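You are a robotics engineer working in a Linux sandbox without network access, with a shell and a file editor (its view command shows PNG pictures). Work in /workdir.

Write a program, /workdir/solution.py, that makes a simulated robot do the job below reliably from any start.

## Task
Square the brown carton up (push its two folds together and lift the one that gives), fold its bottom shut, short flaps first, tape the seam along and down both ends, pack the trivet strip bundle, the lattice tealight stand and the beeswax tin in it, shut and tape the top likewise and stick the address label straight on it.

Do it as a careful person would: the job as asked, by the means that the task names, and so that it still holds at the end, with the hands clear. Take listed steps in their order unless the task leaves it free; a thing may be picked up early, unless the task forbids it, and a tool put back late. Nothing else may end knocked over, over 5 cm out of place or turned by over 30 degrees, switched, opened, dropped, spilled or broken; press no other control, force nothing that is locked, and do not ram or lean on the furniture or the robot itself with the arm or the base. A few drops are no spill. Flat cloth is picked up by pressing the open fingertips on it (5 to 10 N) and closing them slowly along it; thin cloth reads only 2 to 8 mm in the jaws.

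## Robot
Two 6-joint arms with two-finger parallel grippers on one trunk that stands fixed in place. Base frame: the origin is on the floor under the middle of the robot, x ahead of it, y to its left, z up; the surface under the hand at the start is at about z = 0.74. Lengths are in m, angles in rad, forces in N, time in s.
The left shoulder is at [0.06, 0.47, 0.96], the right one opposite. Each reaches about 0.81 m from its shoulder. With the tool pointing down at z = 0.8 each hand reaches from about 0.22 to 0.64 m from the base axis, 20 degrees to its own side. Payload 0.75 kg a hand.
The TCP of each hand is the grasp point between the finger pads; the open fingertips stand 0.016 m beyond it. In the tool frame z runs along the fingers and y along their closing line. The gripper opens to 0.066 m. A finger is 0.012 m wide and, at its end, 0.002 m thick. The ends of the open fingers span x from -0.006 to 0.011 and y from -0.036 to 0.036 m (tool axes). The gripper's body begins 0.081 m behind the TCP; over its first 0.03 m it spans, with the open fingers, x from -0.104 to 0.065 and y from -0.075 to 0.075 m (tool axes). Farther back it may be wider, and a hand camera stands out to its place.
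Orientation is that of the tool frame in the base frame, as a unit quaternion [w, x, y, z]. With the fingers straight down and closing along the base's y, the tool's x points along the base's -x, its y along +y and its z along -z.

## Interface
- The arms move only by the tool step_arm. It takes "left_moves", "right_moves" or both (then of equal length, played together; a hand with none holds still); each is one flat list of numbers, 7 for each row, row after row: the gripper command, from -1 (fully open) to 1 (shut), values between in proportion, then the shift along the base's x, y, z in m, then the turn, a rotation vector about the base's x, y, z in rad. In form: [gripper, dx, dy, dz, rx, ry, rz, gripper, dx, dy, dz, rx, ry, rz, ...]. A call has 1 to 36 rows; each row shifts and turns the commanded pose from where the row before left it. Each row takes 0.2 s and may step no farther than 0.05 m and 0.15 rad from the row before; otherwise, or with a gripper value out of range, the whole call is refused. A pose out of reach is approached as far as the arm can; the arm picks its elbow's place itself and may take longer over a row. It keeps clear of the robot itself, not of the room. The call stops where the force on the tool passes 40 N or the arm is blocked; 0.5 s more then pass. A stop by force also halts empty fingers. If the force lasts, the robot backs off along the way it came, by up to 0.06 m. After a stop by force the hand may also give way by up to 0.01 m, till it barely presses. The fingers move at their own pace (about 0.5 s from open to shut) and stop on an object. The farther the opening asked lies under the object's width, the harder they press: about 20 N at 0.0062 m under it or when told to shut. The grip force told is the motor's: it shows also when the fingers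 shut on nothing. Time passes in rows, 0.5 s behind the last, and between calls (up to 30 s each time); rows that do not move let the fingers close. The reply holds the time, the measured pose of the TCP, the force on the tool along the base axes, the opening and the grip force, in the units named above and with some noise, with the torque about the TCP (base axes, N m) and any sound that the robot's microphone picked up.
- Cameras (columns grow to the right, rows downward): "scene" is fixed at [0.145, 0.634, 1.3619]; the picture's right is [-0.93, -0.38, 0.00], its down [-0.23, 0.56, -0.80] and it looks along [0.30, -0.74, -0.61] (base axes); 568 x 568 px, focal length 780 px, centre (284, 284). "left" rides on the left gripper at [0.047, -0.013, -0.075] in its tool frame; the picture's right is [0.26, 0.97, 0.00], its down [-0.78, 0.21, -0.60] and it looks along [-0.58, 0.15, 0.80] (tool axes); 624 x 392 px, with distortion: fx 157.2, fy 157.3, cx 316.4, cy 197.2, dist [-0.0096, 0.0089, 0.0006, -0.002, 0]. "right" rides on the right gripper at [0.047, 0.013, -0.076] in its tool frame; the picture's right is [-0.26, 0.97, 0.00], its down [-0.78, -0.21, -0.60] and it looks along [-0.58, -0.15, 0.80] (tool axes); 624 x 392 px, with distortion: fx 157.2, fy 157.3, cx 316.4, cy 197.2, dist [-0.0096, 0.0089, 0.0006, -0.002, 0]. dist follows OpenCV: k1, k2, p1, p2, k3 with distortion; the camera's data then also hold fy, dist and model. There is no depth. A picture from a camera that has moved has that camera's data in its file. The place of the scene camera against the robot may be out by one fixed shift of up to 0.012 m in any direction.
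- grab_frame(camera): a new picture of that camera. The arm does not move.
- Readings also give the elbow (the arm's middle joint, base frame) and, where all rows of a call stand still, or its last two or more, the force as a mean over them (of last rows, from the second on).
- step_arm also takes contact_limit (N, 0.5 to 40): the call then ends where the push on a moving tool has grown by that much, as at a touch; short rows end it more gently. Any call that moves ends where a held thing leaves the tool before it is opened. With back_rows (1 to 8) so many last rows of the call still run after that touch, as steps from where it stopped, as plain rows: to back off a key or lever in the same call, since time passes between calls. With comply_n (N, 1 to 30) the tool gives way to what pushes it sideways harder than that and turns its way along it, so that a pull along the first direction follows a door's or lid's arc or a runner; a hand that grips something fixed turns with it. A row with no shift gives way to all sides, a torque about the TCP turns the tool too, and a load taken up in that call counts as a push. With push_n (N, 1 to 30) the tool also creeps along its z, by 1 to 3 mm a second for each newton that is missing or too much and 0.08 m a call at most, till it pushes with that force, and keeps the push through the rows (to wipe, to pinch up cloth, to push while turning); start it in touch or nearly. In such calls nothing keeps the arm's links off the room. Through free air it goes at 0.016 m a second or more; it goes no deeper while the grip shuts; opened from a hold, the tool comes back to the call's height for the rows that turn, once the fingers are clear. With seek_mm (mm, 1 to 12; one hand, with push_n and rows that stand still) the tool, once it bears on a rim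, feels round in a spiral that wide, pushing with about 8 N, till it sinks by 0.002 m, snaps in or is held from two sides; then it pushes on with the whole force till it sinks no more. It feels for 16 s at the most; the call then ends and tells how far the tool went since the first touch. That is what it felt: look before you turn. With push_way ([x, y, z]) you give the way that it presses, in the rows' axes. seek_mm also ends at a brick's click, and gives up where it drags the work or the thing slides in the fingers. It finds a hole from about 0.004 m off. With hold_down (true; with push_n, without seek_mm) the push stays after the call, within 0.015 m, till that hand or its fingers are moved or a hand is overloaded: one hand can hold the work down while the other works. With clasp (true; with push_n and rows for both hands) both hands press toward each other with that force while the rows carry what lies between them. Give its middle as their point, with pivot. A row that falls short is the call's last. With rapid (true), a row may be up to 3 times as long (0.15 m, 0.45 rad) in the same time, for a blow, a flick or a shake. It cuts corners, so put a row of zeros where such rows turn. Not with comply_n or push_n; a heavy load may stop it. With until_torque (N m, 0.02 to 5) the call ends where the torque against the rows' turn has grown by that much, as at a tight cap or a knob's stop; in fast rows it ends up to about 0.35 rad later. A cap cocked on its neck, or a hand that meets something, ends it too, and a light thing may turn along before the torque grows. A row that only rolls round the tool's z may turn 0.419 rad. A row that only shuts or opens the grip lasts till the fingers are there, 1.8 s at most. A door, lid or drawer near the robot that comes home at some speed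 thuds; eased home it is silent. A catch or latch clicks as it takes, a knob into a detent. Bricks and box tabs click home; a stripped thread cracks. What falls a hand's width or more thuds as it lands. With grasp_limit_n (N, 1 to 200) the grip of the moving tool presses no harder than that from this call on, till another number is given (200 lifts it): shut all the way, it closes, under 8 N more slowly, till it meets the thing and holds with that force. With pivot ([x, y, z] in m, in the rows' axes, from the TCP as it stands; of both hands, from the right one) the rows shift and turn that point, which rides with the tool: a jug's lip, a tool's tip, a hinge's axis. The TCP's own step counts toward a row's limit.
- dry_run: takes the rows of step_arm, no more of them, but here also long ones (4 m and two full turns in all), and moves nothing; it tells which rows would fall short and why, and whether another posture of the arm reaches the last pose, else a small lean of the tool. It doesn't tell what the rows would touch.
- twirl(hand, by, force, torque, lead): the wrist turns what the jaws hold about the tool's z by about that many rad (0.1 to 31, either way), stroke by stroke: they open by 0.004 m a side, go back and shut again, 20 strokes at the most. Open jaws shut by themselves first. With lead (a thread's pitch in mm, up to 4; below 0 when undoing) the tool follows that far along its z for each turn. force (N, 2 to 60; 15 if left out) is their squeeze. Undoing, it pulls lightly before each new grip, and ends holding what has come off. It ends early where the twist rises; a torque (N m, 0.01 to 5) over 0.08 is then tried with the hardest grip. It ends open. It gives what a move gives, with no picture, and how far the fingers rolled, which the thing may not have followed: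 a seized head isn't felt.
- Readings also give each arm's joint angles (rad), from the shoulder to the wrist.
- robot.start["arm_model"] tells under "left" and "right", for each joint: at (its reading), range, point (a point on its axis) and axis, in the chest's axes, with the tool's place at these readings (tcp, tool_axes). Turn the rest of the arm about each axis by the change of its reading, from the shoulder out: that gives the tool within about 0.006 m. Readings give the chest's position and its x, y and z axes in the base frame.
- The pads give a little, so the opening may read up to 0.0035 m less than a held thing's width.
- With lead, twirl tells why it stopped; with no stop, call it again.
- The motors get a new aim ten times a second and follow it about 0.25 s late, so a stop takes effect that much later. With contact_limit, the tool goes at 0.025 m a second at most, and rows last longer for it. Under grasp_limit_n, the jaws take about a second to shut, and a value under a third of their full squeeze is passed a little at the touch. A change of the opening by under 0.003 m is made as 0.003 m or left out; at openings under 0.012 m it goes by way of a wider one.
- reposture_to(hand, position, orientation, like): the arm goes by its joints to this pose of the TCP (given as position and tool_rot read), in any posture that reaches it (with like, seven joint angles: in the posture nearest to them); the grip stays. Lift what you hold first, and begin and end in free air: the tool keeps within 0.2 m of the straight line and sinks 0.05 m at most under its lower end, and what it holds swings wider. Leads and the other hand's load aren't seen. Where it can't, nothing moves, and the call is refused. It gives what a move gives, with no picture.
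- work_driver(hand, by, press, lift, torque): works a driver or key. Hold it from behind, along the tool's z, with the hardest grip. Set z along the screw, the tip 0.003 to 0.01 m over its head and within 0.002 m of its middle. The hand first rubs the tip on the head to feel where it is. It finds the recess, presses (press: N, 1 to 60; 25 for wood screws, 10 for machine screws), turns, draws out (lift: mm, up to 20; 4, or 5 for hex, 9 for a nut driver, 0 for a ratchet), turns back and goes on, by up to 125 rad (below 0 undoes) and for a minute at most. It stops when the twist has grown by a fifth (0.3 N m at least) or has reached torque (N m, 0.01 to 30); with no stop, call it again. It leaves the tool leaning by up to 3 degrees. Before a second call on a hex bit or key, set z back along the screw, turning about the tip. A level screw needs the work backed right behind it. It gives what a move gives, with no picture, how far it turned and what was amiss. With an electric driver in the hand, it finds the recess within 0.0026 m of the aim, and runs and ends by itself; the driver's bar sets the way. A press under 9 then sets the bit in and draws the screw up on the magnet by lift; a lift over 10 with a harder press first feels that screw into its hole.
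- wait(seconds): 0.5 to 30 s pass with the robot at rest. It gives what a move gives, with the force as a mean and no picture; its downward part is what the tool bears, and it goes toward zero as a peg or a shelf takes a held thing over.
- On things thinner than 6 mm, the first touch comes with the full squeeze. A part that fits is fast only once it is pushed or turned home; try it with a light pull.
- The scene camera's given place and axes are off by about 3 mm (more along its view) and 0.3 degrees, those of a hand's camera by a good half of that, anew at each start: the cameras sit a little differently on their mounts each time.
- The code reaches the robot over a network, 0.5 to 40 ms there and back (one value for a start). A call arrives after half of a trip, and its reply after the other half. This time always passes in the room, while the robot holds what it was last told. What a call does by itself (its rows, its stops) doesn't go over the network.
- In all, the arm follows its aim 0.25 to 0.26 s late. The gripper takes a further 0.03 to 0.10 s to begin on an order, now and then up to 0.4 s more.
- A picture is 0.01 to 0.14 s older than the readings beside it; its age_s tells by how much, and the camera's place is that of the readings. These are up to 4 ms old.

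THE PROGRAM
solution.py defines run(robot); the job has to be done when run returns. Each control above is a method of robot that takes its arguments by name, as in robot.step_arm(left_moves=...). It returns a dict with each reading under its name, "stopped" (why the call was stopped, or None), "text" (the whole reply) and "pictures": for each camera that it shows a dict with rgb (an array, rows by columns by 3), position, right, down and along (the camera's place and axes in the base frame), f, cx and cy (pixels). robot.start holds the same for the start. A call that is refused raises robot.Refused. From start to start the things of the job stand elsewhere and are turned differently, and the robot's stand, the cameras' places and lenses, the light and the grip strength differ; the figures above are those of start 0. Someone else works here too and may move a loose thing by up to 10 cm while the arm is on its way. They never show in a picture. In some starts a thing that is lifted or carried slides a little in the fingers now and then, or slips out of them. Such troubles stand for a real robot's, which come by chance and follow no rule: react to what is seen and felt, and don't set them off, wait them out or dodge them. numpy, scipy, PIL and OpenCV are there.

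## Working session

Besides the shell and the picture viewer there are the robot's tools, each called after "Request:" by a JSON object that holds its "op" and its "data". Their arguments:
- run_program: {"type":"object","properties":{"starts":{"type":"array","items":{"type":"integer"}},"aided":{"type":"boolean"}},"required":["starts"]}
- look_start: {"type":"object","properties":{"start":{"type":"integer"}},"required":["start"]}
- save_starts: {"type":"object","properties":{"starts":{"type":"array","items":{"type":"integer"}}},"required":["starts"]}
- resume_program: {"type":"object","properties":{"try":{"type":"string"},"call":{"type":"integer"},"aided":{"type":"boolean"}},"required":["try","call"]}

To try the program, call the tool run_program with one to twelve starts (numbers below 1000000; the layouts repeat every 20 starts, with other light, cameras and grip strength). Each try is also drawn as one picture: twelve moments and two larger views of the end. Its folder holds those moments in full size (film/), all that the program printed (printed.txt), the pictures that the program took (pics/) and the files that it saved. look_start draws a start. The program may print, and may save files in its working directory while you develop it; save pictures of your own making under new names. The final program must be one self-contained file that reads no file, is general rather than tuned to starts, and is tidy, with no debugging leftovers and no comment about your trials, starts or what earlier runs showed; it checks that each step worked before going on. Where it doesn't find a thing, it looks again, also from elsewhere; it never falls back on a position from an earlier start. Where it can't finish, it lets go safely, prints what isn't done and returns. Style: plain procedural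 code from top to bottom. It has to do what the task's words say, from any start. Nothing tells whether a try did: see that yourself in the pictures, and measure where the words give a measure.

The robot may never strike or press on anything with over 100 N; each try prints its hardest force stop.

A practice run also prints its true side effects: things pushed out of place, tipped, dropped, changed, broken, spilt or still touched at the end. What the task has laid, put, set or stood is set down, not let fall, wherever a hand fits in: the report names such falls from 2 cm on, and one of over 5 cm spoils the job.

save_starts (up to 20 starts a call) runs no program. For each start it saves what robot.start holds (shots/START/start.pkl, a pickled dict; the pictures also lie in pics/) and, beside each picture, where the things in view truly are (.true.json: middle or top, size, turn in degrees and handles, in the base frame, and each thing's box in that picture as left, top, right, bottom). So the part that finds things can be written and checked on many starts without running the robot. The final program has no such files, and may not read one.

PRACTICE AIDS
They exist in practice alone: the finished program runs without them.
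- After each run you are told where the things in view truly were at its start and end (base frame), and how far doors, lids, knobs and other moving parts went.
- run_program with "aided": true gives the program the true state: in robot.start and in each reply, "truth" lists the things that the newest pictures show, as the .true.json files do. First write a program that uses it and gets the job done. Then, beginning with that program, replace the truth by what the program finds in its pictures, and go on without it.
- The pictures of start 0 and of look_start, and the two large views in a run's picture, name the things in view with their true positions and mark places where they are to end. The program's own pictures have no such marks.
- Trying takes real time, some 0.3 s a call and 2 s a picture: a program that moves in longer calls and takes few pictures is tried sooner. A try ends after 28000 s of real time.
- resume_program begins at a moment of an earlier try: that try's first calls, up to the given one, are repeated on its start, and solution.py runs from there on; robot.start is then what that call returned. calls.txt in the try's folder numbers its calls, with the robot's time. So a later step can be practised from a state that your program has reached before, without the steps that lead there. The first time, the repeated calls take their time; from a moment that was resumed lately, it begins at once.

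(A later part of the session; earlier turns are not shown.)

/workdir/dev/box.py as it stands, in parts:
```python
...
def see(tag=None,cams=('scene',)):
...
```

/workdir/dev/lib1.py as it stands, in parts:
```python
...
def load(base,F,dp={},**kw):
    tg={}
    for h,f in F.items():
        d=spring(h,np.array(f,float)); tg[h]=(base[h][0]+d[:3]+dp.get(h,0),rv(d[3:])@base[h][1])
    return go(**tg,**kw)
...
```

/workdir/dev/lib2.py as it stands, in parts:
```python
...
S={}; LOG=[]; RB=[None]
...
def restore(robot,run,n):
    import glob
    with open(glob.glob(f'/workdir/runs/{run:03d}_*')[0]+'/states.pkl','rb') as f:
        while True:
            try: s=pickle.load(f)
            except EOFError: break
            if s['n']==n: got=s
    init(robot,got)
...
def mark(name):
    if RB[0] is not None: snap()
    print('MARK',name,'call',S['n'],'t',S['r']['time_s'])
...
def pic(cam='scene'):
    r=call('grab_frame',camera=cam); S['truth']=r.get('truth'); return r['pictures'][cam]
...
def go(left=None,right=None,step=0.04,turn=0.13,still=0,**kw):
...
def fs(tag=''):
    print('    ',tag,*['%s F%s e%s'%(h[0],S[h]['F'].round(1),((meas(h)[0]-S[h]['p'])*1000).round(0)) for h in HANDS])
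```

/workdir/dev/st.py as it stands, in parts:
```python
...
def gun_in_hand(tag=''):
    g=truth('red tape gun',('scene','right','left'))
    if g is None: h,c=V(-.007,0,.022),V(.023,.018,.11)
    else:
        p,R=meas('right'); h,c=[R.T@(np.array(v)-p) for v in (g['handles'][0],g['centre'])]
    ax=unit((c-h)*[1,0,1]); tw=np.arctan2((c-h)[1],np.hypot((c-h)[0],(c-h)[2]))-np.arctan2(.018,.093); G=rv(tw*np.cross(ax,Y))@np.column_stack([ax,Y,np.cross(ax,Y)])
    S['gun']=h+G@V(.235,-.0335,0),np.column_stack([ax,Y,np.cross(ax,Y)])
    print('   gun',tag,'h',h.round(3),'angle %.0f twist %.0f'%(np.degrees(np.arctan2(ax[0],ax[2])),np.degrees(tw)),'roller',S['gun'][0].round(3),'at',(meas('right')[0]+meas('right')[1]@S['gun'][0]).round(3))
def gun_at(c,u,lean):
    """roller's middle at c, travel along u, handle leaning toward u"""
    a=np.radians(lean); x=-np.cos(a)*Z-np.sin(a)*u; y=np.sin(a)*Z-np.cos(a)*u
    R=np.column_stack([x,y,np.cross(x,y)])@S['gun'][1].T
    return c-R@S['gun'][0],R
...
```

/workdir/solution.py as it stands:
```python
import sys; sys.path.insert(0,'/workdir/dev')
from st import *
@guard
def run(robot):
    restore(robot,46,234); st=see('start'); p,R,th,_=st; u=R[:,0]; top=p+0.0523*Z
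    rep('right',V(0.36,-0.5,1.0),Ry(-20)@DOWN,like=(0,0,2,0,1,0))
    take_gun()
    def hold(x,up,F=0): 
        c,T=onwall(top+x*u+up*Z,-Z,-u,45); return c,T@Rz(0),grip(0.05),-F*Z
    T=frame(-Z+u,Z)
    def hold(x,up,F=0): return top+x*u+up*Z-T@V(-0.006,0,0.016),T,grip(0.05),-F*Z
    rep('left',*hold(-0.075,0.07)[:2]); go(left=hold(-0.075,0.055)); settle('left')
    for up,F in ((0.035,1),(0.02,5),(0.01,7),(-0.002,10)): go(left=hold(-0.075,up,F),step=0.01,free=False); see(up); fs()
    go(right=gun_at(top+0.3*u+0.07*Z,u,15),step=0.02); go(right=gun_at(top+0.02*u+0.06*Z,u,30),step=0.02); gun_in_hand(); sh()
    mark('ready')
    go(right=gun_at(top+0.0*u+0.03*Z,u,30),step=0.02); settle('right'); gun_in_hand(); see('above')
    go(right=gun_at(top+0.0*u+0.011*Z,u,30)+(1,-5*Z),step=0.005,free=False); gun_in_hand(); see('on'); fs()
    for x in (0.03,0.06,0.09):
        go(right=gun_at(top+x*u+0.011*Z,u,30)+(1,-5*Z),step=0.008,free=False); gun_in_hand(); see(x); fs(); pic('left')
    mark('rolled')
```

```bash
cd /workdir; cat dev/lib2.py; cat dev/box.py; cat dev/st.py; cat dev/dry; cat dev/p
```

```text
import numpy as np, cv2, pickle, os
from scipy.spatial.transform import Rotation as Rot
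np.set_printoptions(precision=4, suppress=True, linewidth=170)
HANDS=('left','right')
class Abort(Exception): pass
def q2R(q): return Rot.from_quat([q[1],q[2],q[3],q[0]]).as_matrix()
def R2q(R):
    x,y,z,w=Rot.from_matrix(R).as_quat(); return [float(w),float(x),float(y),float(z)]
def rv(v): return cv2.Rodrigues(np.asarray(v,float))[0]
def lg(R): return Rot.from_matrix(R).as_rotvec()
def Rx(a): return rv([np.radians(a),0,0])
def Ry(a): return rv([0,np.radians(a),0])
def Rz(a): return rv([0,0,np.radians(a)])
def V(*a): return np.array(a,float)
def unit(v): return np.asarray(v,float)/np.linalg.norm(v)
def frame(z,x):
    z=unit(z); y=unit(np.cross(z,x)); return np.column_stack([np.cross(y,z),y,z])
DOWN=np.diag([-1.,1.,-1.])
SH={'left':V(.06,.47,.96),'right':V(.06,-.47,.96)}
SG={'left':V(-1,1,1,-1,1,-1),'right':V(1,1,1,1,1,1)}
LO=V(-3.054,-1.815,0.035,-3.054,-1.8326,-3.054); HI=V(3.054,1.2217,3.1066,3.054,2.199,3.054)
def chain(h,q):
    R=np.eye(3); p=SH[h].copy(); P=[];A=[]
    for a,ax,off in zip(q,(2,1,1,2,1,2),((0,0,0),(.0595,0,.3),(0,0,.2),(0,0,.1),(0,0,.1),(0,0,.1))):
        P.append(p);A.append(R[:,ax]); R=R@rv(np.eye(3)[ax]*a); p=p+R@off
    return p,R,np.array(P),np.array(A)
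def fk(h,q): return chain(h,q)[:2]
def jac(h,q):
    p,R,P,A=chain(h,q); return np.vstack([np.cross(A,p-P).T,A.T])
def ik(h,p,R,near):
    w=p-0.2*R[:,2]-SH[h]; q1=np.arctan2(w[1],w[0]); r=np.hypot(w[0],w[1]); d=np.hypot(r,w[2])
    l1=np.hypot(.0595,.3); b=np.arctan2(.0595,.3); c=(d*d-l1*l1-.09)/(.6*l1)
    if abs(c)>1: return None
    e=np.arccos(c); q2=np.arctan2(r,w[2])-np.arctan2(.3*np.sin(e),l1+.3*np.cos(e))-b; q3=e+b
    M=(rv([0,0,q1])@rv([0,q2+q3,0])).T@R
    best=None
    for s in (1,-1):
        q=V(q1,q2,q3,np.arctan2(s*M[1,2],s*M[0,2]),s*np.arccos(np.clip(M[2,2],-1,1)),np.arctan2(s*M[2,1],-s*M[2,0]))
        q=near+(q-near+np.pi)%(2*np.pi)-np.pi
        if best is None or np.abs(q-near).sum()<np.abs(best-near).sum(): best=q
    return best
X,Y,Z=np.eye(3); O=np.zeros(3)
KP=V(80,160,160,50,80,20); FR=V(.006,.0095,.008,.004,.003,.005)
S={}; LOG=[]; RB=[None]
def joints(h): return S[h]['q'] if RB[0] is None else np.array(S['r'][h+'_joint angles'])[[0,1,3,4,5,6]]*SG[h]
def meas(h):
    if RB[0] is None: return S[h]['p'],S[h]['R']
    r=S['r']; return np.array(r[h+'_position']),q2R(r[h+'_tool_rot'])
def mq(h):
    q=joints(h); p,R=meas(h); pf,Rf=fk(h,q); J=jac(h,q)[:3]
    return q+J.T@np.linalg.solve(J@J.T+1e-3*np.eye(3),p-pf)
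def init(robot,state=None):
    RB[0]=robot
    if state: S.update(state); return
    r=robot.start; S['r']={k:v for k,v in r.items() if k not in('pictures','truth')}; S['n']=0
    for h in HANDS:
        p,R=meas(h); S[h]={'p':p,'R':R,'g':-1.0,'F':O,'q':joints(h),'cmd':(p,R),'s':np.zeros(6),'bias':V(0,-.016,-.008,0,0,0)}
def snap():
    with open('states.pkl','ab') as f: pickle.dump(S,f)
def restore(robot,run,n):
    import glob
    with open(glob.glob(f'/workdir/runs/{run:03d}_*')[0]+'/states.pkl','rb') as f:
        while True:
            try: s=pickle.load(f)
            except EOFError: break
            if s['n']==n: got=s
    init(robot,got)
def call(name,**kw):
    if RB[0] is None:
        S['n']+=1; return {'text':'','stopped':None,'dry':1,'pictures':{'scene':0,'left':0,'right':0}}
    S['n']+=1
    r=getattr(RB[0],name)(**kw)
    if 'left_position' in r: S['r']={k:v for k,v in r.items() if k not in('pictures','truth')}
    snap()
    return r
def mark(name):
    if RB[0] is not None: snap()
    print('MARK',name,'call',S['n'],'t',S['r']['time_s'])
def quiet():
    if RB[0] is None: return
    snap(); pickle.dump(LOG,open('log.pkl','wb')); print('.\n'*3+' '*3000)
def pic(cam='scene'):
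    r=call('grab_frame',camera=cam); S['truth']=r.get('truth'); return r['pictures'][cam]
def tip(p,R): return np.array(p)-0.016*R[:,2]
def blend(a,b,t): return a[0]+t*(b[0]-a[0]),rv(t*lg(b[1]@a[1].T))@a[1]
def send(seq,**kw):
    """seq: hand -> list of (p,R,g) commanded poses"""
    rows={h:[] for h in seq}; last={h:S[h]['cmd'] for h in seq}
    for i in range(len(next(iter(seq.values())))):
        n=int(max(max(np.linalg.norm(v[i][0]-last[h][0])/0.049,np.linalg.norm(lg(v[i][1]@last[h][1].T))/0.148) for h,v in seq.items()))+1
        for h,v in seq.items():
            rows[h]+=[(*blend(last[h],v[i],(k+1)/n),v[i][2]) for k in range(n)]; last[h]=v[i]
    for i in range(0,len(next(iter(rows.values()))),36):
        args={}
        for h,v in rows.items():
            w=[S[h]['cmd']]+v[i:i+36]; S[h]['cmd']=w[-1][:2]
            args[h+'_moves']=[float(x) for a,b in zip(w,w[1:]) for x in (b[2],*(b[0]-a[0]),*lg(b[1]@a[1].T))]
        r=call('step_arm',**args,**kw)
        for l in r['text'].split('\n'):
            if 'out of reach' in l:
                print('   SHORT',S['n'],l[:12],l[55:200]); h=l.split()[0]
                if not r['stopped']: raise Abort('short')
        if r['stopped']:
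            print('   STOP',S['n'],r['stopped'][:90],'|',r['text'][-60:])
            for h in seq:
                p,R=meas(h); S[h].update(p=p,R=R,q=joints(h),cmd=(p,R),F=O,s=np.zeros(6))
            break
    return r
def play(paths,free=True,**kw):
    """paths: hand -> list of (p,R,g,F) wanted poses"""
    n=max(len(v) for v in paths.values()); seq={}; q0={h:mq(h) for h in paths}
    for h,v in paths.items():
        a=S[h]; seq[h]=[]
        for p,R,g,F in list(v)+[v[-1]]*(n-len(v)):
            q=ik(h,p,R,a['q'])
            if q is None: raise Abort(f'{h} out of reach {p} {R[:,2]}')
            if q[4]*a['q'][4]<0 or (q<LO).any() or (q>HI).any(): raise Abort(f'LIMIT {h} {p.round(3)} {q.round(2)}')
            a['s']=np.clip(a['s']+(q-a['q'])/0.002,-1,1); a.update(p=p,R=R,g=g,F=F,q=q)
            a['qc']=q+a['bias']+FR*a['s']+jac(h,q)[:3].T@F/KP
            seq[h].append((*fk(h,a['qc']),g))
    r=send(seq,**kw)
    for h in paths:
        a=S[h]; q=mq(h); LOG.append((h,a['q'],q,q0[h],a['s'],a['bias'],a['F'],free))
        if free and not r['stopped'] and not a['F'].any():
            a['bias']=a['bias']+0.5*np.clip(a['q']-q,-.02,.02)*(np.abs(q-q0[h])>0.004)
    return r
def go(left=None,right=None,step=0.04,turn=0.13,still=0,**kw):
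    d={}; n=1
    for h,t in zip(HANDS,(left,right)):
        if t is None: continue
        a=S[h]; t=list(t)+[None]*4
        d[h]=(a['p'] if t[0] is None else np.array(t[0],float),a['R'] if t[1] is None else t[1],a['g'] if t[2] is None else t[2],O if t[3] is None else np.array(t[3],float))
        n=max(n,int(np.ceil(np.linalg.norm(d[h][0]-a['p'])/step)),int(np.ceil(np.linalg.norm(lg(d[h][1]@a['R'].T))/turn)),int(np.ceil(np.linalg.norm(d[h][3]-a['F'])/5)))
    ts=[min(i/n,1) for i in range(1,n+1+still)]
    return play({h:[(*blend((S[h]['p'],S[h]['R']),e,t),e[2],S[h]['F']+t*(e[3]-S[h]['F'])) for t in ts] for h,e in d.items()},**kw)
def settle(*hs,tol=0.001,n=3,mask=(1,1,1)):
    for i in range(n):
        seq={}
        for h in hs:
            a=S[h]; e=(a['p']-meas(h)[0])*mask
            if np.abs(e).max()<tol: continue
            J=jac(h,a['q'])[:3,:3]; d=np.r_[J.T@np.linalg.solve(J@J.T+1e-3*np.eye(3),e),0,0,0]; on=np.abs(d)>0.001
            s=np.where(on,np.sign(d),a['s']); a['qc']=a['qc']+on*d+0.85*FR*(s-a['s']); a['bias']=a['bias']+on*d-0.15*FR*(s-a['s']); a['s']=s
            seq[h]=[(*fk(h,a['qc']),a['g'])]
        if not seq: break
        send(seq)
def rep(h,p,R,like=None):
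    a=S[h]; q=ik(h,np.array(p),R,a['q'] if like is None else np.array(like,float))
    if q is None: raise Abort(f'{h} out of reach {p} {R[:,2]}')
    q=(q+np.pi)%(2*np.pi)-np.pi; w=q*SG[h]
    a.update(p=np.array(p,float),R=R,cmd=(np.array(p,float),R),s=np.sign(q-a['q']),q=q,qc=q,F=O)
    return call('reposture_to',hand=h,position=[float(x) for x in p],orientation=R2q(R),like=[float(x) for x in (*w[:2],0,*w[2:])])
def sh(*hs,tag=''):
    for h in hs or HANDS:
        if RB[0] is None: print('  ',tag,h[0],S[h]['p'].round(3),'q',S[h]['q'].round(1)); continue
        r=S['r']; p,R=meas(h)
        print('  ',tag,h[0],p.round(3),'e',((p-S[h]['p'])*1000).round(0),np.degrees(lg(R@S[h]['R'].T)).round(0),'F',np.round(r[h+'_force']),'gap',r[h+'_finger_gap'],'q',joints(h).round(1))
def lookat(h,target,campos,up):
    d=unit(np.array(target)-campos); R=frame(d,up)@Ry(8); return np.array(campos)-R@V(0.047,-0.013 if h=='left' else 0.013,-0.075),R
def gun(T):
    g=T.get('red tape gun')
    if not g: return print('   no gun')
    p,R=meas('right'); print('   gun',g['centre'],g['yaw'],g['tilt'],'h',g['handles'][0],'in tool: h',(R.T@(np.array(g['handles'][0])-p)).round(3),'c',(R.T@(np.array(g['centre'])-p)).round(3))

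def guard(f):
    def run(robot):
        try: f(robot)
        except Abort as e:
            import traceback; print('ABORT',e,[t.lineno for t in traceback.extract_tb(e.__traceback__)])
        quiet()
    return run
def stiffness(h):
    J=jac(h,S[h]['q'])[:3]; return np.linalg.inv(J/KP@J.T)
def track(left=None,right=None,limit=10,gain=0.8,**kw):
    """go, pushing with what the last step showed to be needed"""
    t={}
    for h,v in zip(HANDS,(left,right)):
        if v is None: continue
        F=S[h]['F']+gain*stiffness(h)@(S[h]['p']-meas(h)[0]); F=F*min(1,limit/max(np.linalg.norm(F),1e-9))
        t[h]=(list(v)+[None]*3)[:3]+[F]
    return go(**t,free=False,**kw)
def fs(tag=''):
    print('    ',tag,*['%s F%s e%s'%(h[0],S[h]['F'].round(1),((meas(h)[0]-S[h]['p'])*1000).round(0)) for h in HANDS])
from lib2 import *
LEN,WID,TH,FLAP=0.21,0.14,0.0035,0.0705
WALLS=('front','right','back','left'); HALF={'front':.0505,'back':.0505,'left':.047,'right':.047}
X,Y,Z=np.eye(3)
def corners(th):
    w=WID*V(np.cos(np.radians(th)),-np.sin(np.radians(th)),0); l=LEN*X
    return np.array([-l-w,l-w,l+w,-l+w])/2
def parts(th,ang):
    c=corners(th); o={}
    for i,n in enumerate(WALLS):
        a,b=c[i],c[(i+1)%4]; d=unit(b-a); out=np.cross(Z,d); m=(a+b)/2+out*TH/2
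        o[n+' wall']={'centre':m}
        if i: o[n+' wall']['pivot']=a
        for e,s in (('top',1),('bottom',-1)):
            k=f'{n} {e} flap'; f=np.radians(ang.get(k,0)); p=m+s*HALF[n]*Z; dr=s*Z*np.cos(f)-out*np.sin(f)
            o[k]={'pivot':p,'centre':p+dr*FLAP/2,'axis':np.cross(s*Z,-out)}
    return o
def state(T,tag=None):
    ang={k[13:]:t['now'] for k,t in T.items() if 'now' in t}
    th=[ang[k] if k!='back wall' else 180-ang[k] for k in ang if 'wall' in k]; th=np.mean(th) if th else S.get('th',90); S['th']=th
    M=parts(th,ang); a=[];b=[]
    for k,m in M.items():
        t=T.get('brown carton '+k if k!='front wall' else 'brown carton')
        if not t: continue
        for f in ('centre','pivot'):
            if f in m and f in t: a.append(m[f]); b.append(t[f])
        if 'axis' in m: a.append(m['pivot']+0.05*m['axis']); b.append(np.array(t['pivot'])+0.05*np.array(t['axis']))
    a,b=np.array(a),np.array(b); R=Rot.align_vectors(b-b.mean(0),a-a.mean(0))[0].as_matrix(); p=b.mean(0)-R@a.mean(0)
    err=np.abs(a@R.T+p-b).max()
    if tag is not None: print(tag,'n=%d t=%.0f'%(S['n'],S['r']['time_s']),p.round(3),'yaw %.0f'%np.degrees(np.arctan2(R[1,0],R[0,0])),'Z',R[:,2].round(2),'th %.0f'%th,' '.join('%s=%d'%(k[0]+k.split()[1][0],v) for k,v in sorted(ang.items()) if 'flap' in k and abs(v)>=1.5),'ERR %.3f'%err if err>0.003 else '')
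    return p,R,th,ang
def see(tag=None,cams=('scene',)):
    T={}
    if RB[0] is None: return state(S['T'],tag)
    for c in list(cams)+[c for c in ('scene','right','left') if c not in cams]:
        if c not in cams and sum('flap' in k for k in T)>=2 and any('wall' in k for k in T): break
        pic(c); T.update({t['name']:t for t in S['truth']})
    S['T']=T
    return state(T,tag)
from box import *
def begin():
    rep('left',V(0.3,0.15,1.0),DOWN); rep('right',V(0.33,-0.35,1.0),DOWN)
def square():
    p,R,th,_=see('flat'); c=corners(th)@R.T+p; A,C=c[0]*[1,1,0],c[2]*[1,1,0]; u=unit(C-A); v=np.cross(Z,u)
    def tool(t): return rv(np.radians(t)*v)@frame(-Z,-v)
    RL,RR=tool(-38),tool(38)
    go(left=(tip(A-0.02*u+0.82*Z,RL),RL,1),right=(tip(C+0.025*u+0.82*Z,RR),RR,1)); sh()
    go(left=(tip(A-0.01*u+0.752*Z,RL),),right=(tip(C+0.015*u+0.752*Z,RR),),step=0.02); sh()
    go(left=(tip(A-0.01*u+0.732*Z,RL),),right=(tip(C+0.015*u+0.732*Z,RR),),step=0.005,free=False); sh()
    zl,zr=meas('left')[0][2],meas('right')[0][2]
    pl=S['left']['p'].copy(); pl[2]=zl; pr=S['right']['p'].copy(); pr[2]=zr+0.0065
    go(left=(pl+0.002*Z,),right=(pr,)); sh()
    pl=pl+0.006*u; pr=pr-0.014*u
    go(left=(pl,),right=(pr,),step=0.005); sh(); settle('left','right',tol=0.0007,mask=(.3,.3,1)); sh(); print(zl,zr,meas('left')[0][2]-zl,meas('right')[0][2]-zr)
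    pr=pr-0.008*u
    go(left=(pl,None,None,2*u),right=(pr,None,None,-2*u),step=0.003); print(meas('left')[0][2]-zl,meas('right')[0][2]-zr)
    go(left=(pl,None,None,10*u),right=(pr,None,None,-10*u)); print(meas('left')[0][2]-zl,meas('right')[0][2]-zr)
    for F in (12,17,22):
        go(left=(pl,None,None,F*u),right=(pr+0.012*Z,None,None,-F*u),step=0.004,still=2); sh(tag=F)
        th=see('lift')[2]
        if th>4: break
    mark('cracked')
    pl,_=meas('left'); pr,_=meas('right'); a0=np.radians(th)
    def arc(a): a=np.radians(a); return pr+0.14*((np.cos(a)-np.cos(a0))*u+(np.sin(a)-np.sin(a0))*Z)
    for a,F in ((12,10),(20,7),(35,5),(50,4),(65,3),(80,3)):
        if a<=th: continue
        w=unit(arc(a)-pl)
        go(left=(pl,RL,None,F*w-4*Z),right=(arc(a),RR,None,-F*w),step=0.008); sh()
        see(a)
    mark('eighty')
    go(right=(arc(88),RR,None,-1*u-3*Z),step=0.008); see(88)
    go(left=(pl-0.03*u+0.03*Z,)); go(left=(pl-0.12*u+0.2*Z,)); see('away')
    for a in (100,115,125,135):
        go(right=(arc(a),RR,None,-1*u-3*Z),step=0.008); sh('right'); see(a)
    for a in (120,105,90,75):
        go(right=(arc(a)+0.015*Z,),step=0.012,free=False)
    go(right=(S['right']['p']+0.05*u+0.05*Z,),step=0.02); see('rel')
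    mark('square')
def grip(w): return 1-2*w/0.066
def onwall(c,n,w,al):
    """open fingertips at c on a wall with inward normal n, the tool leaning toward w by al deg, camera on the side of w"""
    a=np.radians(al); R=frame(np.cos(a)*n-np.sin(a)*w,np.sin(a)*n+np.cos(a)*w)
    return c-R@V(np.clip(0.0025+al*0.001,-0.006,0.011),0,0.016),R
def side(h,c,u,psi,al,back=0,off=0):
    """camera-down reference; off shifts along the finger line"""
    n=-u if h=='left' else u; Q=rv(np.radians(psi)*u)
    return onwall(c-n*(0.1085+back)+off*Q@np.cross(Z,u),n,-Q@Z,-al)
def stand(to=(0.33,-0.15),zc=0.86,F=7):
    p,R,th,_=see('before'); u=unit(R[:,0]*[1,1,0]); u=u*np.sign(u[1]); sg={'left':-1,'right':1}; g=grip(0.05); off=0.022
    p=p+u*0.0735/np.tan(np.radians(th)); p[2]=0.8135; back={h:0 for h in HANDS}
    def at(c,u,psi,al,F=0,b=0,**kw): return go(*[side(h,c,u,psi,al,b+back[h],off)+(g,F*sg[h]*u) for h in HANDS],**kw)
    for h in HANDS: rep(h,*side(h,p+0.12*Z,u,90,0,0.05,off),like=(*S[h]['q'][:3],*((-2,1,1.5) if h=='left' else (1.5,1,-2))))
    at(p+0.1*Z,u,90,0,b=0.045); at(p,u,90,0,b=0.04); mark('beside')
    for b in (0.02,0.01,0.0,-0.005,-0.01): at(p,u,90,0,b=b,step=0.005,free=False); sh(); q=see(b); print('      X',q[1][:,0])
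    for h in HANDS: back[h]=b-(meas(h)[0]-S[h]['p'])@u*sg[h]
    print(back); at(p,u,90,0,F); sh(); see('clasped')
    up=V(p[0],p[1],0.9); at(up,u,90,0,F,step=0.02); sh(); see('up')
    paths={h:[] for h in HANDS}; end=V(to[0],to[1],0.9)
    for t in np.linspace(0,1,16)[1:]:
        ut=unit(u+t*(Y-u))
        for h in HANDS: paths[h].append(side(h,up+t*(end-up),ut,90+90*t,-20*t,back[h],off)+(g,F*ut*sg[h]))
    play(paths); sh(); see('turned')
    c=V(to[0],to[1],zc)
    at(c,Y,180,-20,F,step=0.01); sh(); see('down')
    at(c,Y,180,-20,b=0.03,step=0.01,free=False); see('free')
    mark('stood')
def hinge(st,name):
    """middle of a flap's hinge, its outward normal and the way along which it stands open"""
    p,R,th,ang=st; m=parts(th,{})['%s %s flap'%name]; up=R@unit(m['centre']-m['pivot']); return p+R@m['pivot'],np.cross(up,R@m['axis']),up
def truth(name,cams=('right','scene','left')):
    if RB[0] is None: return None
    for c in cams:
        pic(c)
        for t in S['truth']:
            if t['name']==name: return t
def gun_in_hand(tag=''):
    g=truth('red tape gun',('scene','right','left'))
    if g is None: h,c=V(-.007,0,.022),V(.023,.018,.11)
    else:
        p,R=meas('right'); h,c=[R.T@(np.array(v)-p) for v in (g['handles'][0],g['centre'])]
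    ax=unit((c-h)*[1,0,1]); tw=np.arctan2((c-h)[1],np.hypot((c-h)[0],(c-h)[2]))-np.arctan2(.018,.093); G=rv(tw*np.cross(ax,Y))@np.column_stack([ax,Y,np.cross(ax,Y)])
    S['gun']=h+G@V(.235,-.0335,0),np.column_stack([ax,Y,np.cross(ax,Y)])
    print('   gun',tag,'h',h.round(3),'angle %.0f twist %.0f'%(np.degrees(np.arctan2(ax[0],ax[2])),np.degrees(tw)),'roller',S['gun'][0].round(3),'at',(meas('right')[0]+meas('right')[1]@S['gun'][0]).round(3))
def gun_at(c,u,lean):
    """roller's middle at c, travel along u, handle leaning toward u"""
    a=np.radians(lean); x=-np.cos(a)*Z-np.sin(a)*u; y=np.sin(a)*Z-np.cos(a)*u
    R=np.column_stack([x,y,np.cross(x,y)])@S['gun'][1].T
    return c-R@S['gun'][0],R
def take_gun():
    g=truth('red tape gun') or {'handles':[[.36,-.57,.769]],'yaw':7}; print(g)
    Q=Rz(g['yaw']); G=np.array(g['handles'][0])+Q@V(-.008,0,0); R=Q@Ry(-20)@DOWN
    rep('right',G+0.12*Z,R); go(right=(G+0.06*Z,R,-0.5)); go(right=(G,),step=0.02); settle('right'); sh('right')
    go(right=(None,None,1),still=3)
    go(right=(G+V(0.03,0,0.15),),step=0.015); go(right=(G+V(0.05,0,0.32),Q@Ry(-15)@DOWN),step=0.015,still=3); gun_in_hand()
    return G,R
#!/bin/bash
cd /tmp && python3 -c "
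import sys; sys.path.insert(0,'/workdir')
import solution; solution.run(None)" | cut -c1-${1:-170}
#!/bin/bash
# print the last run's printed.txt
d=$(ls -d /workdir/runs/* | tail -1); echo $d; grep -v '^[ .]*$' $d/printed.txt | cut -c1-${1:-200}
```

```bash
cd /workdir; dev/p; ls runs/047_start2/pics | tail; cat runs/047_start2/calls.txt | tail -30; ls start0/pics; cat shots/2/pics/*scene*.true.json | python3 -c "
import json,sys
d=json.load(sys.stdin)
for t in (d if isinstance(d,list) else d.get('things',d)): print(t)"
```

```text
/workdir/runs/047_start2
start n=235 t=304 [ 0.368 -0.11   0.861] yaw -97 Z [-0.  0. -1.] th 89 bb=51 fb=53 ft=1 lb=87 rb=87 
{'name': 'red tape gun', 'centre': [0.45, -0.525, 0.769], 'size': [0.307, 0.125, 0.058], 'yaw': 24.0, 'tilt': 0, 'foot_top_z': [0.74, 0.798], 'handles': [[0.372, -0.579, 0.769]]}
    r [ 0.365 -0.583  0.769] e [-0. -1. -0.] [-0. -0. -0.] F [-1.  1. -2.] gap 0.0499 q [-0.5  0.3  2.4  0.9  0.4 -1.8]
   gun  h [-0.011  0.001  0.02 ] angle -1 twist 2 roller [-0.015 -0.026  0.256] at [ 0.492 -0.577  0.84 ]
0.035 n=254 t=328 [ 0.368 -0.11   0.861] yaw -97 Z [-0.  0. -1.] th 89 bb=51 fb=53 lb=87 rb=87 
      l F[ 0.  0. -1.] e[-1.  2. -2.] r F[0. 0. 0.] e[-2. -2. -3.]
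0.02 n=256 t=329 [ 0.368 -0.11   0.861] yaw -97 Z [-0.  0. -1.] th 89 bb=66 fb=67 ft=1 lb=88 rb=88 
      l F[ 0.  0. -5.] e[-2.  2. -6.] r F[0. 0. 0.] e[-2. -2. -3.]
0.01 n=258 t=330 [ 0.368 -0.11   0.861] yaw -97 Z [-0.  0. -1.] th 89 bb=79 fb=80 ft=1 lb=89 rb=89 
      l F[ 0.  0. -7.] e[-2.  3. -8.] r F[0. 0. 0.] e[-2. -2. -3.]
-0.002 n=260 t=331 [ 0.368 -0.11   0.861] yaw -97 Z [-0.  0. -1.] th 89 bb=90 fb=90 ft=1 lb=90 rb=90 
      l F[  0.   0. -10.] e[-2.  1. -5.] r F[0. 0. 0.] e[-2. -2. -3.]
   gun  h [-0.005  0.002  0.017] angle 3 twist 1 roller [ 0.005 -0.027  0.253] at [ 0.342 -0.133  0.972]
    l [ 0.376 -0.027  0.922] e [-1.  2. -5.] [0. 1. 0.] F [-2.  1. 16.] gap 0.0496 q [-0.8  0.6  1.4 -0.9  0.8 -1.8]
    r [ 0.342 -0.234  1.205] e [-0. -0. -3.] [-1.  1. -0.] F [ -5.  -3. -11.] gap 0.0217 q [ 0.5 -0.1  1.3  0.4  1.7  0.7]
MARK ready call 263 t 336.7
   gun  h [-0.006  0.001  0.018] angle 3 twist 1 roller [ 0.004 -0.027  0.254] at [ 0.367 -0.112  0.941]
above n=266 t=338 [ 0.368 -0.11   0.861] yaw -97 Z [-0.  0. -1.] th 89 bb=90 fb=90 ft=1 lb=90 rb=90 
   gun  h [-0.005  0.001  0.017] angle 2 twist 1 roller [ 0.002 -0.026  0.253] at [ 0.37  -0.111  0.925]
on n=269 t=339 [ 0.368 -0.11   0.861] yaw -97 Z [-0.  0. -1.] th 89 bb=90 fb=90 ft=1 lb=90 rb=90 
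      l F[  0.   0. -10.] e[-1.  2. -6.] r F[ 0.  0. -5.] e[-0. -1. -0.]
   gun  h [-0.006  0.003  0.018] angle 1 twist 2 roller [ 0.    -0.025  0.253] at [ 0.365 -0.137  0.924]
0.03 n=272 t=340 [ 0.368 -0.11   0.861] yaw -97 Z [-0.  0. -1.] th 89 bb=90 fb=90 ft=1 lb=90 rb=90 
      l F[  0.   0. -10.] e[-1.  2. -6.] r F[ 0.  0. -5.] e[-1.  1. -1.]
   gun  h [-0.007  0.003  0.018] angle 2 twist 2 roller [ 0.001 -0.021  0.254] at [ 0.361 -0.165  0.925]
0.06 n=276 t=342 [ 0.368 -0.11   0.861] yaw -97 Z [-0.  0. -1.] th 89 bb=90 fb=90 ft=1 lb=90 rb=90 
      l F[  0.   0. -10.] e[-1.  2. -6.] r F[ 0.  0. -5.] e[ 0.  0. -1.]
   gun  h [-0.007  0.004  0.018] angle 2 twist 2 roller [-0.    -0.021  0.254] at [ 0.358 -0.198  0.925]
0.09 n=280 t=343 [ 0.368 -0.11   0.861] yaw -97 Z [-0.  0. -1.] th 89 bb=90 fb=90 ft=1 lb=90 rb=90 
      l F[  0.   0. -10.] e[-1.  2. -6.] r F[ 0.  0. -5.] e[-0. -0. -1.]
MARK rolled call 281 t 343.3
317_scene.json
317_scene.png
318_left.json
318_left.png
320_scene.json
320_scene.png
321_scene.json
321_scene.png
322_left.json
322_left.png
252 327.1 s step_arm
253 328.2 s step_arm
254 328.2 s grab_frame
255 329.1 s step_arm
256 329.1 s grab_frame
257 330.1 s step_arm
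258 330.1 s grab_frame
259 331.1 s step_arm
260 331.1 s grab_frame
261 334.0 s step_arm
262 336.7 s step_arm
263 336.8 s grab_frame
264 337.7 s step_arm
265 337.7 s grab_frame
266 337.7 s grab_frame
267 339.0 s step_arm
268 339.0 s grab_frame
269 339.0 s grab_frame
270 340.4 s step_arm
271 340.4 s grab_frame
272 340.4 s grab_frame
273 340.4 s grab_frame
274 341.7 s step_arm
275 341.7 s grab_frame
276 341.8 s grab_frame
277 341.8 s grab_frame
278 343.3 s step_arm
279 343.3 s grab_frame
280 343.3 s grab_frame
281 343.3 s grab_frame
000_left.json
000_left.png
000_right.json
000_right.png
000_scene.json
000_scene.png
{'name': 'brown carton', 'centre': [0.371, -0.112, 0.742], 'size': [0.21, 0.101, 0.004], 'yaw': -94.0, 'tilt': 0, 'foot_top_z': [0.74, 0.743], 'box': [279, 334, 377, 387]}
{'name': 'trivet strip bundle', 'centre': [0.488, 0.189, 0.749], 'size': [0.14, 0.042, 0.019], 'yaw': 120.0, 'tilt': 0, 'foot_top_z': [0.74, 0.759]}
{'name': 'brown carton inside', 'top': [0.326, -0.11, 0.813], 'size': [0.198, 0.128], 'yaw': -94.0}
{'name': 'lattice tealight stand', 'centre': [0.52, 0.034, 0.76], 'size': [0.052, 0.052, 0.04], 'yaw': -112.0, 'tilt': 0, 'foot_top_z': [0.74, 0.78], 'box': [214, 320, 237, 356]}
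{'name': 'beeswax tin', 'centre': [0.327, 0.083, 0.75], 'size': [0.05, 0.05, 0.02], 'yaw': 36.0, 'tilt': 0, 'foot_top_z': [0.74, 0.76], 'box': [273, 403, 305, 437]}
{'name': 'address label', 'centre': [0.62, 0.187, 0.815], 'size': [0.076, 0.114, 0.0], 'yaw': -103.0, 'tilt': 0, 'foot_top_z': [0.814, 0.816], 'box': [74, 306, 147, 375]}
{'name': 'brown carton left bottom flap', 'centre': [0.291, -0.072, 0.748], 'handles': [[0.262, -0.093, 0.749]], 'moves': 'turns', 'axis': [-0.06, -1.0, 0.03], 'pivot': [0.326, -0.074, 0.748], 'now': 0.0, 'shut_open': [90.0, 0.0], 'box': [323, 334, 406, 409]}
{'name': 'brown carton front bottom flap', 'centre': [0.285, -0.107, 0.742], 'handles': [[0.259, -0.071, 0.742]], 'moves': 'turns', 'axis': [0.06, 1.0, 0.0], 'pivot': [0.32, -0.109, 0.742], 'now': 0.0, 'shut_open': [90.0, 0.0], 'box': [325, 334, 430, 412]}
{'name': 'brown carton left wall', 'centre': [0.373, -0.077, 0.748], 'moves': 'turns', 'axis': [-1.0, 0.06, 0.0], 'pivot': [0.369, -0.147, 0.749], 'now': 2.0, 'shut_open': [90.0, 0.0], 'box': [281, 304, 374, 384]}
{'name': 'brown carton back bottom flap', 'centre': [0.276, -0.247, 0.751], 'handles': [[0.247, -0.279, 0.751]], 'moves': 'turns', 'axis': [-0.06, -1.0, 0.0], 'pivot': [0.312, -0.249, 0.751], 'now': 0.0, 'shut_open': [90.0, 0.0], 'box': [377, 272, 473, 357]}
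{'name': 'brown carton back wall', 'centre': [0.362, -0.252, 0.751], 'moves': 'turns', 'axis': [-1.0, 0.06, 0.0], 'pivot': [0.356, -0.357, 0.749], 'now': 178.0, 'shut_open': [90.0, 0.0], 'box': [332, 246, 442, 335]}
{'name': 'brown carton left top flap', 'centre': [0.455, -0.082, 0.748], 'handles': [[0.482, -0.084, 0.748]], 'moves': 'turns', 'axis': [0.06, 1.0, -0.03], 'pivot': [0.42, -0.08, 0.748], 'now': 0.0, 'shut_open': [90.0, 0.0], 'box': [256, 285, 332, 350]}
{'name': 'brown carton front top flap', 'centre': [0.457, -0.118, 0.742], 'handles': [[0.484, -0.119, 0.742]], 'moves': 'turns', 'axis': [-0.06, -1.0, 0.0], 'pivot': [0.421, -0.115, 0.742], 'now': 0.0, 'shut_open': [90.0, 0.0], 'box': [255, 285, 332, 350]}
{'name': 'label feeder', 'centre': [0.645, 0.181, 0.777], 'size': [0.12, 0.118, 0.075], 'yaw': -103.0, 'tilt': 0, 'foot_top_z': [0.74, 0.815], 'box': [56, 292, 156, 391]}
{'name': 'brown carton back top flap', 'centre': [0.448, -0.257, 0.751], 'handles': [[0.476, -0.259, 0.751]], 'moves': 'turns', 'axis': [0.06, 1.0, 0.0], 'pivot': [0.413, -0.255, 0.751], 'now': 0.0, 'shut_open': [90.0, 0.0], 'box': [305, 231, 398, 302]}
{'name': 'leaflet', 'centre': [0.694, -0.167, 0.873], 'size': [0.42, 0.193, 0.265], 'yaw': -91.0, 'tilt': 0, 'foot_top_z': [0.74, 1.005], 'box': [103, 72, 331, 297]}
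```

```bash
cd /workdir; for r in 036 037 038 040 045 046; do echo "#### $r"; cat runs/${r}_start2/solution.py; done; ls runs/047_start2 runs/047_start2/film
```

```text
#### 036
import sys; sys.path.insert(0,'/workdir/dev')
from st import *
@guard
def run(robot):
    restore(robot,33,89)
    p,R,th,_=see('before'); c=corners(th)@R.T+p
    def pose(h,a,back=0,r=0.05,lean=22,skew=35,gap=0.032,push=0.004):
        s=1 if h=='left' else -1; u=s*R[:,0]; v=-R[:,1]; k=np.radians(skew); d=u*np.cos(k)+v*np.sin(k); a=np.radians(a)
        m=c[0 if h=='left' else 1]-0.0035*u+(push-0.0035)*v+0.047*Z+r*(np.sin(a)*u+np.cos(a)*Z)+gap/2*(v*np.cos(k)+u*np.sin(k))-back*d
        return onwall(m,d,Z,90-lean)+(grip(gap),)
    go(*[(S[h]['p']+0.1*Z+0.03*Y*s,) for h,s in zip(HANDS,(1,-1))])
    for h in HANDS: rep(h,*pose(h,0,0.06)[:2],like=(*S[h]['q'][:3],0,1,0))
    sh()
    for b in (0.02,0.01,0): go(*[pose(h,0,b) for h in HANDS],step=0.008,free=False); see(b)
    for a in (10,20,30,45,60,75,90):
        go(*[pose(h,a) for h in HANDS],step=0.008,free=False); see(a)
    sh()
    mark('ninety')
    for a in (75,60,45,30): go(*[pose(h,a) for h in HANDS],step=0.008,free=False)
    see('rel'); go(*[pose(h,20,0.05) for h in HANDS],step=0.008,free=False); see('rel')
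    mark('short')
#### 037
import sys; sys.path.insert(0,'/workdir/dev')
from st import *
@guard
def run(robot):
    restore(robot,36,120)
    st=see('before'); p,R,th,_=st
    def pose(h,a,r=0.04,lean=15,up=0):
        c,out,_=hinge(st,(h,'bottom')); a=np.radians(a)
        T=frame(-Z*np.cos(np.radians(lean))-out*np.sin(np.radians(lean)),-out-0.8*R[:,1])
        return tip(c+r*(-np.sin(a)*out+np.cos(a)*Z)+up*Z,T),T,1
    go(*[(S[h]['p']+0.06*Z,) for h in HANDS])
    go(*[pose(h,40,up=0.07) for h in HANDS]); sh()
    for a in (40,60,80,90,100,110,120,130,140):
        go(*[pose(h,a,up=0.003) for h in HANDS],step=0.008,free=False); see(a)
        if a>85: sh()
    mark('over')
    for a in (110,80,50): go(left=pose('left',a,up=0.01),step=0.01,free=False)
    see('relL')
    call('wait',seconds=20); see('waited')
    for a in (110,80,50): go(right=pose('right',a,up=0.01),step=0.01,free=False)
    see('relR')
    go(*[pose(h,40,up=0.08) for h in HANDS]); see('up')
    mark('short')
#### 038
import sys; sys.path.insert(0,'/workdir/dev')
from st import *
@guard
def run(robot):
    restore(robot,37,135)
    st=see('before'); p,R,th,_=st
    def pose(h,a,r=0.04,lean=15,up=0):
        c,out,_=hinge(st,(h,'bottom')); a=np.radians(a)
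        T=frame(-Z*np.cos(np.radians(lean))-out*np.sin(np.radians(lean)),-out-1.2*R[:,1])
        return tip(c+r*(-np.sin(a)*out+np.cos(a)*Z)+up*Z,T),T,1
    for a in (120,130,140,150):
        go(*[pose(h,a,up=0.003) for h in HANDS],step=0.008,free=False); see(a)
        sh()
    mark('over')
    for a in (110,80,50): go(left=pose('left',a,up=0.01),step=0.01,free=False)
    see('relL')
    call('wait',seconds=20); see('waited')
    for a in (110,80,50): go(right=pose('right',a,up=0.01),step=0.01,free=False)
    see('relR')
    go(*[pose(h,40,up=0.08) for h in HANDS]); see('up')
    mark('short')
#### 040
import sys; sys.path.insert(0,'/workdir/dev')
from st import *
@guard
def run(robot):
    restore(robot,38,142)
    st=see('before'); p,R,th,_=st
    def pose(h,a,r=0.04,lean=15,up=0):
        c,out,_=hinge(st,(h,'bottom')); a=np.radians(a)
        T=frame(-Z*np.cos(np.radians(lean))-out*np.sin(np.radians(lean)),-out-1.2*R[:,1])
        return tip(c+r*(-np.sin(a)*out+np.cos(a)*Z)+up*Z,T),T,1
    def release():
        for a in (110,80,50): go(*[pose(h,a,up=0.01) for h in HANDS],step=0.01,free=False)
        see('rel')
    def press():
        for a in (80,100,120,140): go(*[pose(h,a,up=0.003) for h in HANDS],step=0.01,free=False)
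        see('down')
    release()
    for i in range(2): press(); release()
    for k in (1,3):
        press()
        for i in range(k): call('wait',seconds=30)
        sh(); release()
    go(*[pose(h,40,up=0.08) for h in HANDS]); see('up')
    mark('short')
#### 045
import sys; sys.path.insert(0,'/workdir/dev')
from st import *
@guard
def run(robot):
    restore(robot,40,189)
    st=see('before'); p,R,th,_=st; u=R[:,0]
    H={}
    for h in HANDS:
        c,out,_=hinge(st,('front' if h=='left' else 'back','bottom')); H[h]=c-u*((c-p)@u),out
    def pose(h,a,r=0.05,back=0,up=0):
        c,out=H[h]; a=np.radians(a); s=1 if h=='left' else -1
        z=unit(-Z+0.7*s*u-0.45*out); T=frame(z,Z)
        n=np.cos(a)*out+np.sin(a)*Z
        return tip(c+r*(-np.sin(a)*out+np.cos(a)*Z)+(back+0.006)*n+up*Z,T),T,1
    def angle(h):
        c,out=H[h]; p,T=meas(h); d=p+0.016*T[:,2]-c; return np.degrees(np.arctan2(-d@out,d[2]))+7
    for h in HANDS: rep(h,*pose(h,0,back=0.03,up=0.07)[:2],like=(*S[h]['q'][:3],0,1,0))
    go(*[pose(h,0,back=0.025) for h in HANDS]); settle(*HANDS); sh()
    a=-8
    for i in range(30):
        a=min(a+8,np.mean([angle(h) for h in HANDS])+10,98) if i else 0
        track(*[pose(h,a) for h in HANDS],step=0.008,limit=12); an=see('%.0f'%a)[3]; fs()
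        if a==98: break
    mark('down')
    call('wait',seconds=25); see('waited')
    go(*[pose(h,80,up=0.01) for h in HANDS],step=0.01,free=False); see('rel')
    go(*[pose(h,40,up=0.02) for h in HANDS],step=0.01,free=False); see('rel')
    go(*[pose(h,40,up=0.06) for h in HANDS]); see('up')
    mark('long')
#### 046
import sys; sys.path.insert(0,'/workdir/dev')
from st import *
@guard
def run(robot):
    restore(robot,40,189); st=state(S['T']); p,R,th,_=st; u=R[:,0]
    restore(robot,45,218)
    H={}
    for h in HANDS:
        c,out,_=hinge(st,('front' if h=='left' else 'back','bottom')); H[h]=c-u*((c-p)@u),out
    def pose(h,a,r=0.05,back=0,up=0,F=0):
        c,out=H[h]; a=np.radians(a); s=1 if h=='left' else -1
        z=unit(-Z+0.7*s*u-0.45*out); T=frame(z,Z)
        n=np.cos(a)*out+np.sin(a)*Z
        return tip(c+r*(-np.sin(a)*out+np.cos(a)*Z)+(back+0.006)*n+up*Z,T),T,1,-F*n
    for a,F in ((62,4),(75,4),(88,5),(96,6)):
        go(*[pose(h,a,F=F,r=0.045) for h in HANDS],step=0.01,free=False); see(a); fs()
    mark('down')
    call('wait',seconds=25); see('waited')
    go(*[pose(h,80,up=0.005) for h in HANDS],step=0.01,free=False); see('rel')
    go(*[pose(h,40,up=0.01) for h in HANDS],step=0.01,free=False); see('rel')
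    go(*[pose(h,40,up=0.06) for h in HANDS]); see('up')
    mark('long')
runs/047_start2:
calls.txt
film
film.png
log.pkl
pics
printed.txt
solution.py
states.pkl

runs/047_start2/film:
00_271s.png
01_304s.png
02_319s.png
03_328s.png
04_330s.png
05_337s.png
06_338s.png
07_339s.png
08_340s.png
09_342s.png
10_343s.png
11_343s.png
```

View /workdir/runs/047_start2/film.png

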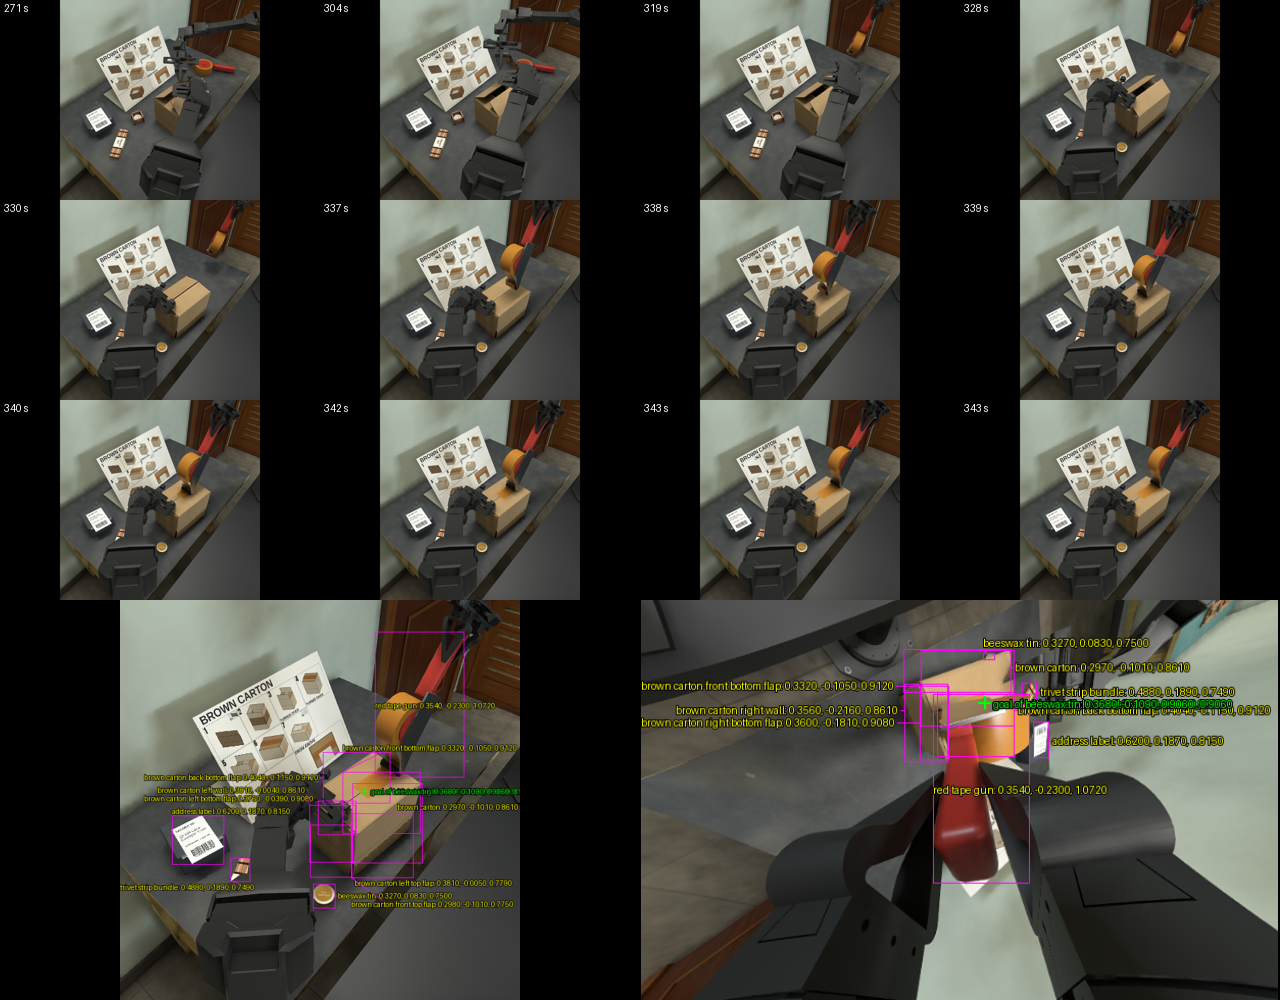

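View /workdir/runs/047_start2/pics/321_scene.png

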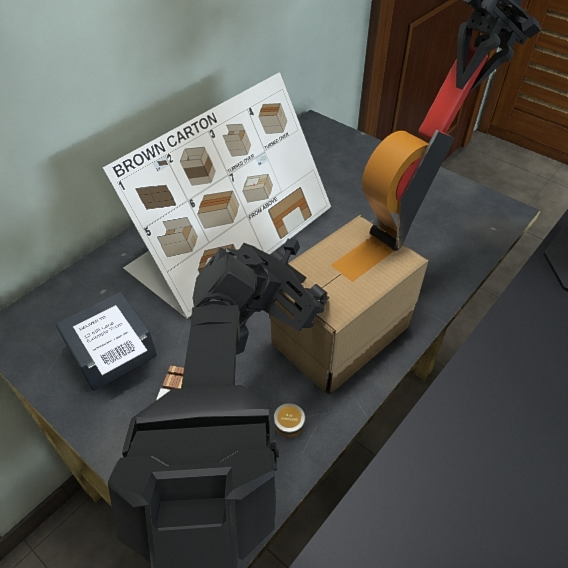

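```bash
cd /workdir; python3 - <<'E'
import re
s=open('dev/lib2.py').read()
s=s.replace("""    if 'left_position' in r: S['r']""","""    for k in r:
        if 'sound' in k or 'heard' in k: print('   SOUND',S['n'],k,r[k])
    if 'left_position' in r: S['r']""")
open('dev/lib2.py','w').write(s)
E
cat > solution.py <<'E'
import sys; sys.path.insert(0,'/workdir/dev')
from st import *
@guard
def run(robot):
    restore(robot,47,281); st=see('start'); p,R,th,_=st; u=R[:,0]; top=p+0.0523*Z
    e=top+0.1075*u
    def at(c,lean,F,tag):
        r=go(right=gun_at(c,u,lean)+(1,F),step=0.008,free=False); gun_in_hand(); see(tag); fs(); pic('left')
        return r
    at(e+0.011*Z,40,-4*Z,'edge')
    for b,lean in ((30,45),(60,50),(90,55)):
        n=np.cos(np.radians(b))*Z+np.sin(np.radians(b))*u
        at(e+0.011*n,lean,-2.5*n,b)
    for d in (0.02,0.04): r=at(e+0.012*u-d*Z,55,-2*u,d)
    print(r['text']); print(list(r))
    mark('wall')
    for lean in (45,35,25,15,5): r=at(e+0.012*u-0.04*Z,lean,-2*u,lean); print(r['text'][-150:])
    mark('cut')
    at(e+0.04*u-0.04*Z,15,O,'off')
    at(e+0.08*u+0.02*Z,15,O,'off')
    mark('off')
    go(left=(S['left']['p']+0.03*Z,),step=0.01,free=False); see('left up')
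    go(left=(S['left']['p']+0.05*Z+0.1*Y,)); see('left up'); pic('right')
    mark('free')
E
dev/dry | tail -20
```

```text
   gun  h [-0.007  0.     0.022] angle 19 twist 0 roller [ 0.069 -0.033  0.244] at [ 0.354 -0.229  0.873]
15 n=300 t=343 [ 0.368 -0.11   0.861] yaw -97 Z [-0.  0. -1.] th 89 bb=90 fb=90 ft=1 lb=90 rb=90 
      l F[  0.   0. -10.] e[0. 0. 0.] r F[0.2 2.  0. ] e[0. 0. 0.]

   gun  h [-0.007  0.     0.022] angle 19 twist 0 roller [ 0.069 -0.033  0.244] at [ 0.354 -0.229  0.873]
5 n=302 t=343 [ 0.368 -0.11   0.861] yaw -97 Z [-0.  0. -1.] th 89 bb=90 fb=90 ft=1 lb=90 rb=90 
      l F[  0.   0. -10.] e[0. 0. 0.] r F[0.2 2.  0. ] e[0. 0. 0.]

MARK cut call 303 t 343.3
   gun  h [-0.007  0.     0.022] angle 19 twist 0 roller [ 0.069 -0.033  0.244] at [ 0.351 -0.256  0.873]
off n=304 t=343 [ 0.368 -0.11   0.861] yaw -97 Z [-0.  0. -1.] th 89 bb=90 fb=90 ft=1 lb=90 rb=90 
      l F[  0.   0. -10.] e[0. 0. 0.] r F[0. 0. 0.] e[0. 0. 0.]
   gun  h [-0.007  0.     0.022] angle 19 twist 0 roller [ 0.069 -0.033  0.244] at [ 0.346 -0.296  0.933]
off n=306 t=343 [ 0.368 -0.11   0.861] yaw -97 Z [-0.  0. -1.] th 89 bb=90 fb=90 ft=1 lb=90 rb=90 
      l F[  0.   0. -10.] e[0. 0. 0.] r F[0. 0. 0.] e[0. 0. 0.]
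MARK off call 307 t 343.3
left up n=308 t=343 [ 0.368 -0.11   0.861] yaw -97 Z [-0.  0. -1.] th 89 bb=90 fb=90 ft=1 lb=90 rb=90 
left up n=309 t=343 [ 0.368 -0.11   0.861] yaw -97 Z [-0.  0. -1.] th 89 bb=90 fb=90 ft=1 lb=90 rb=90 
MARK free call 310 t 343.3
```

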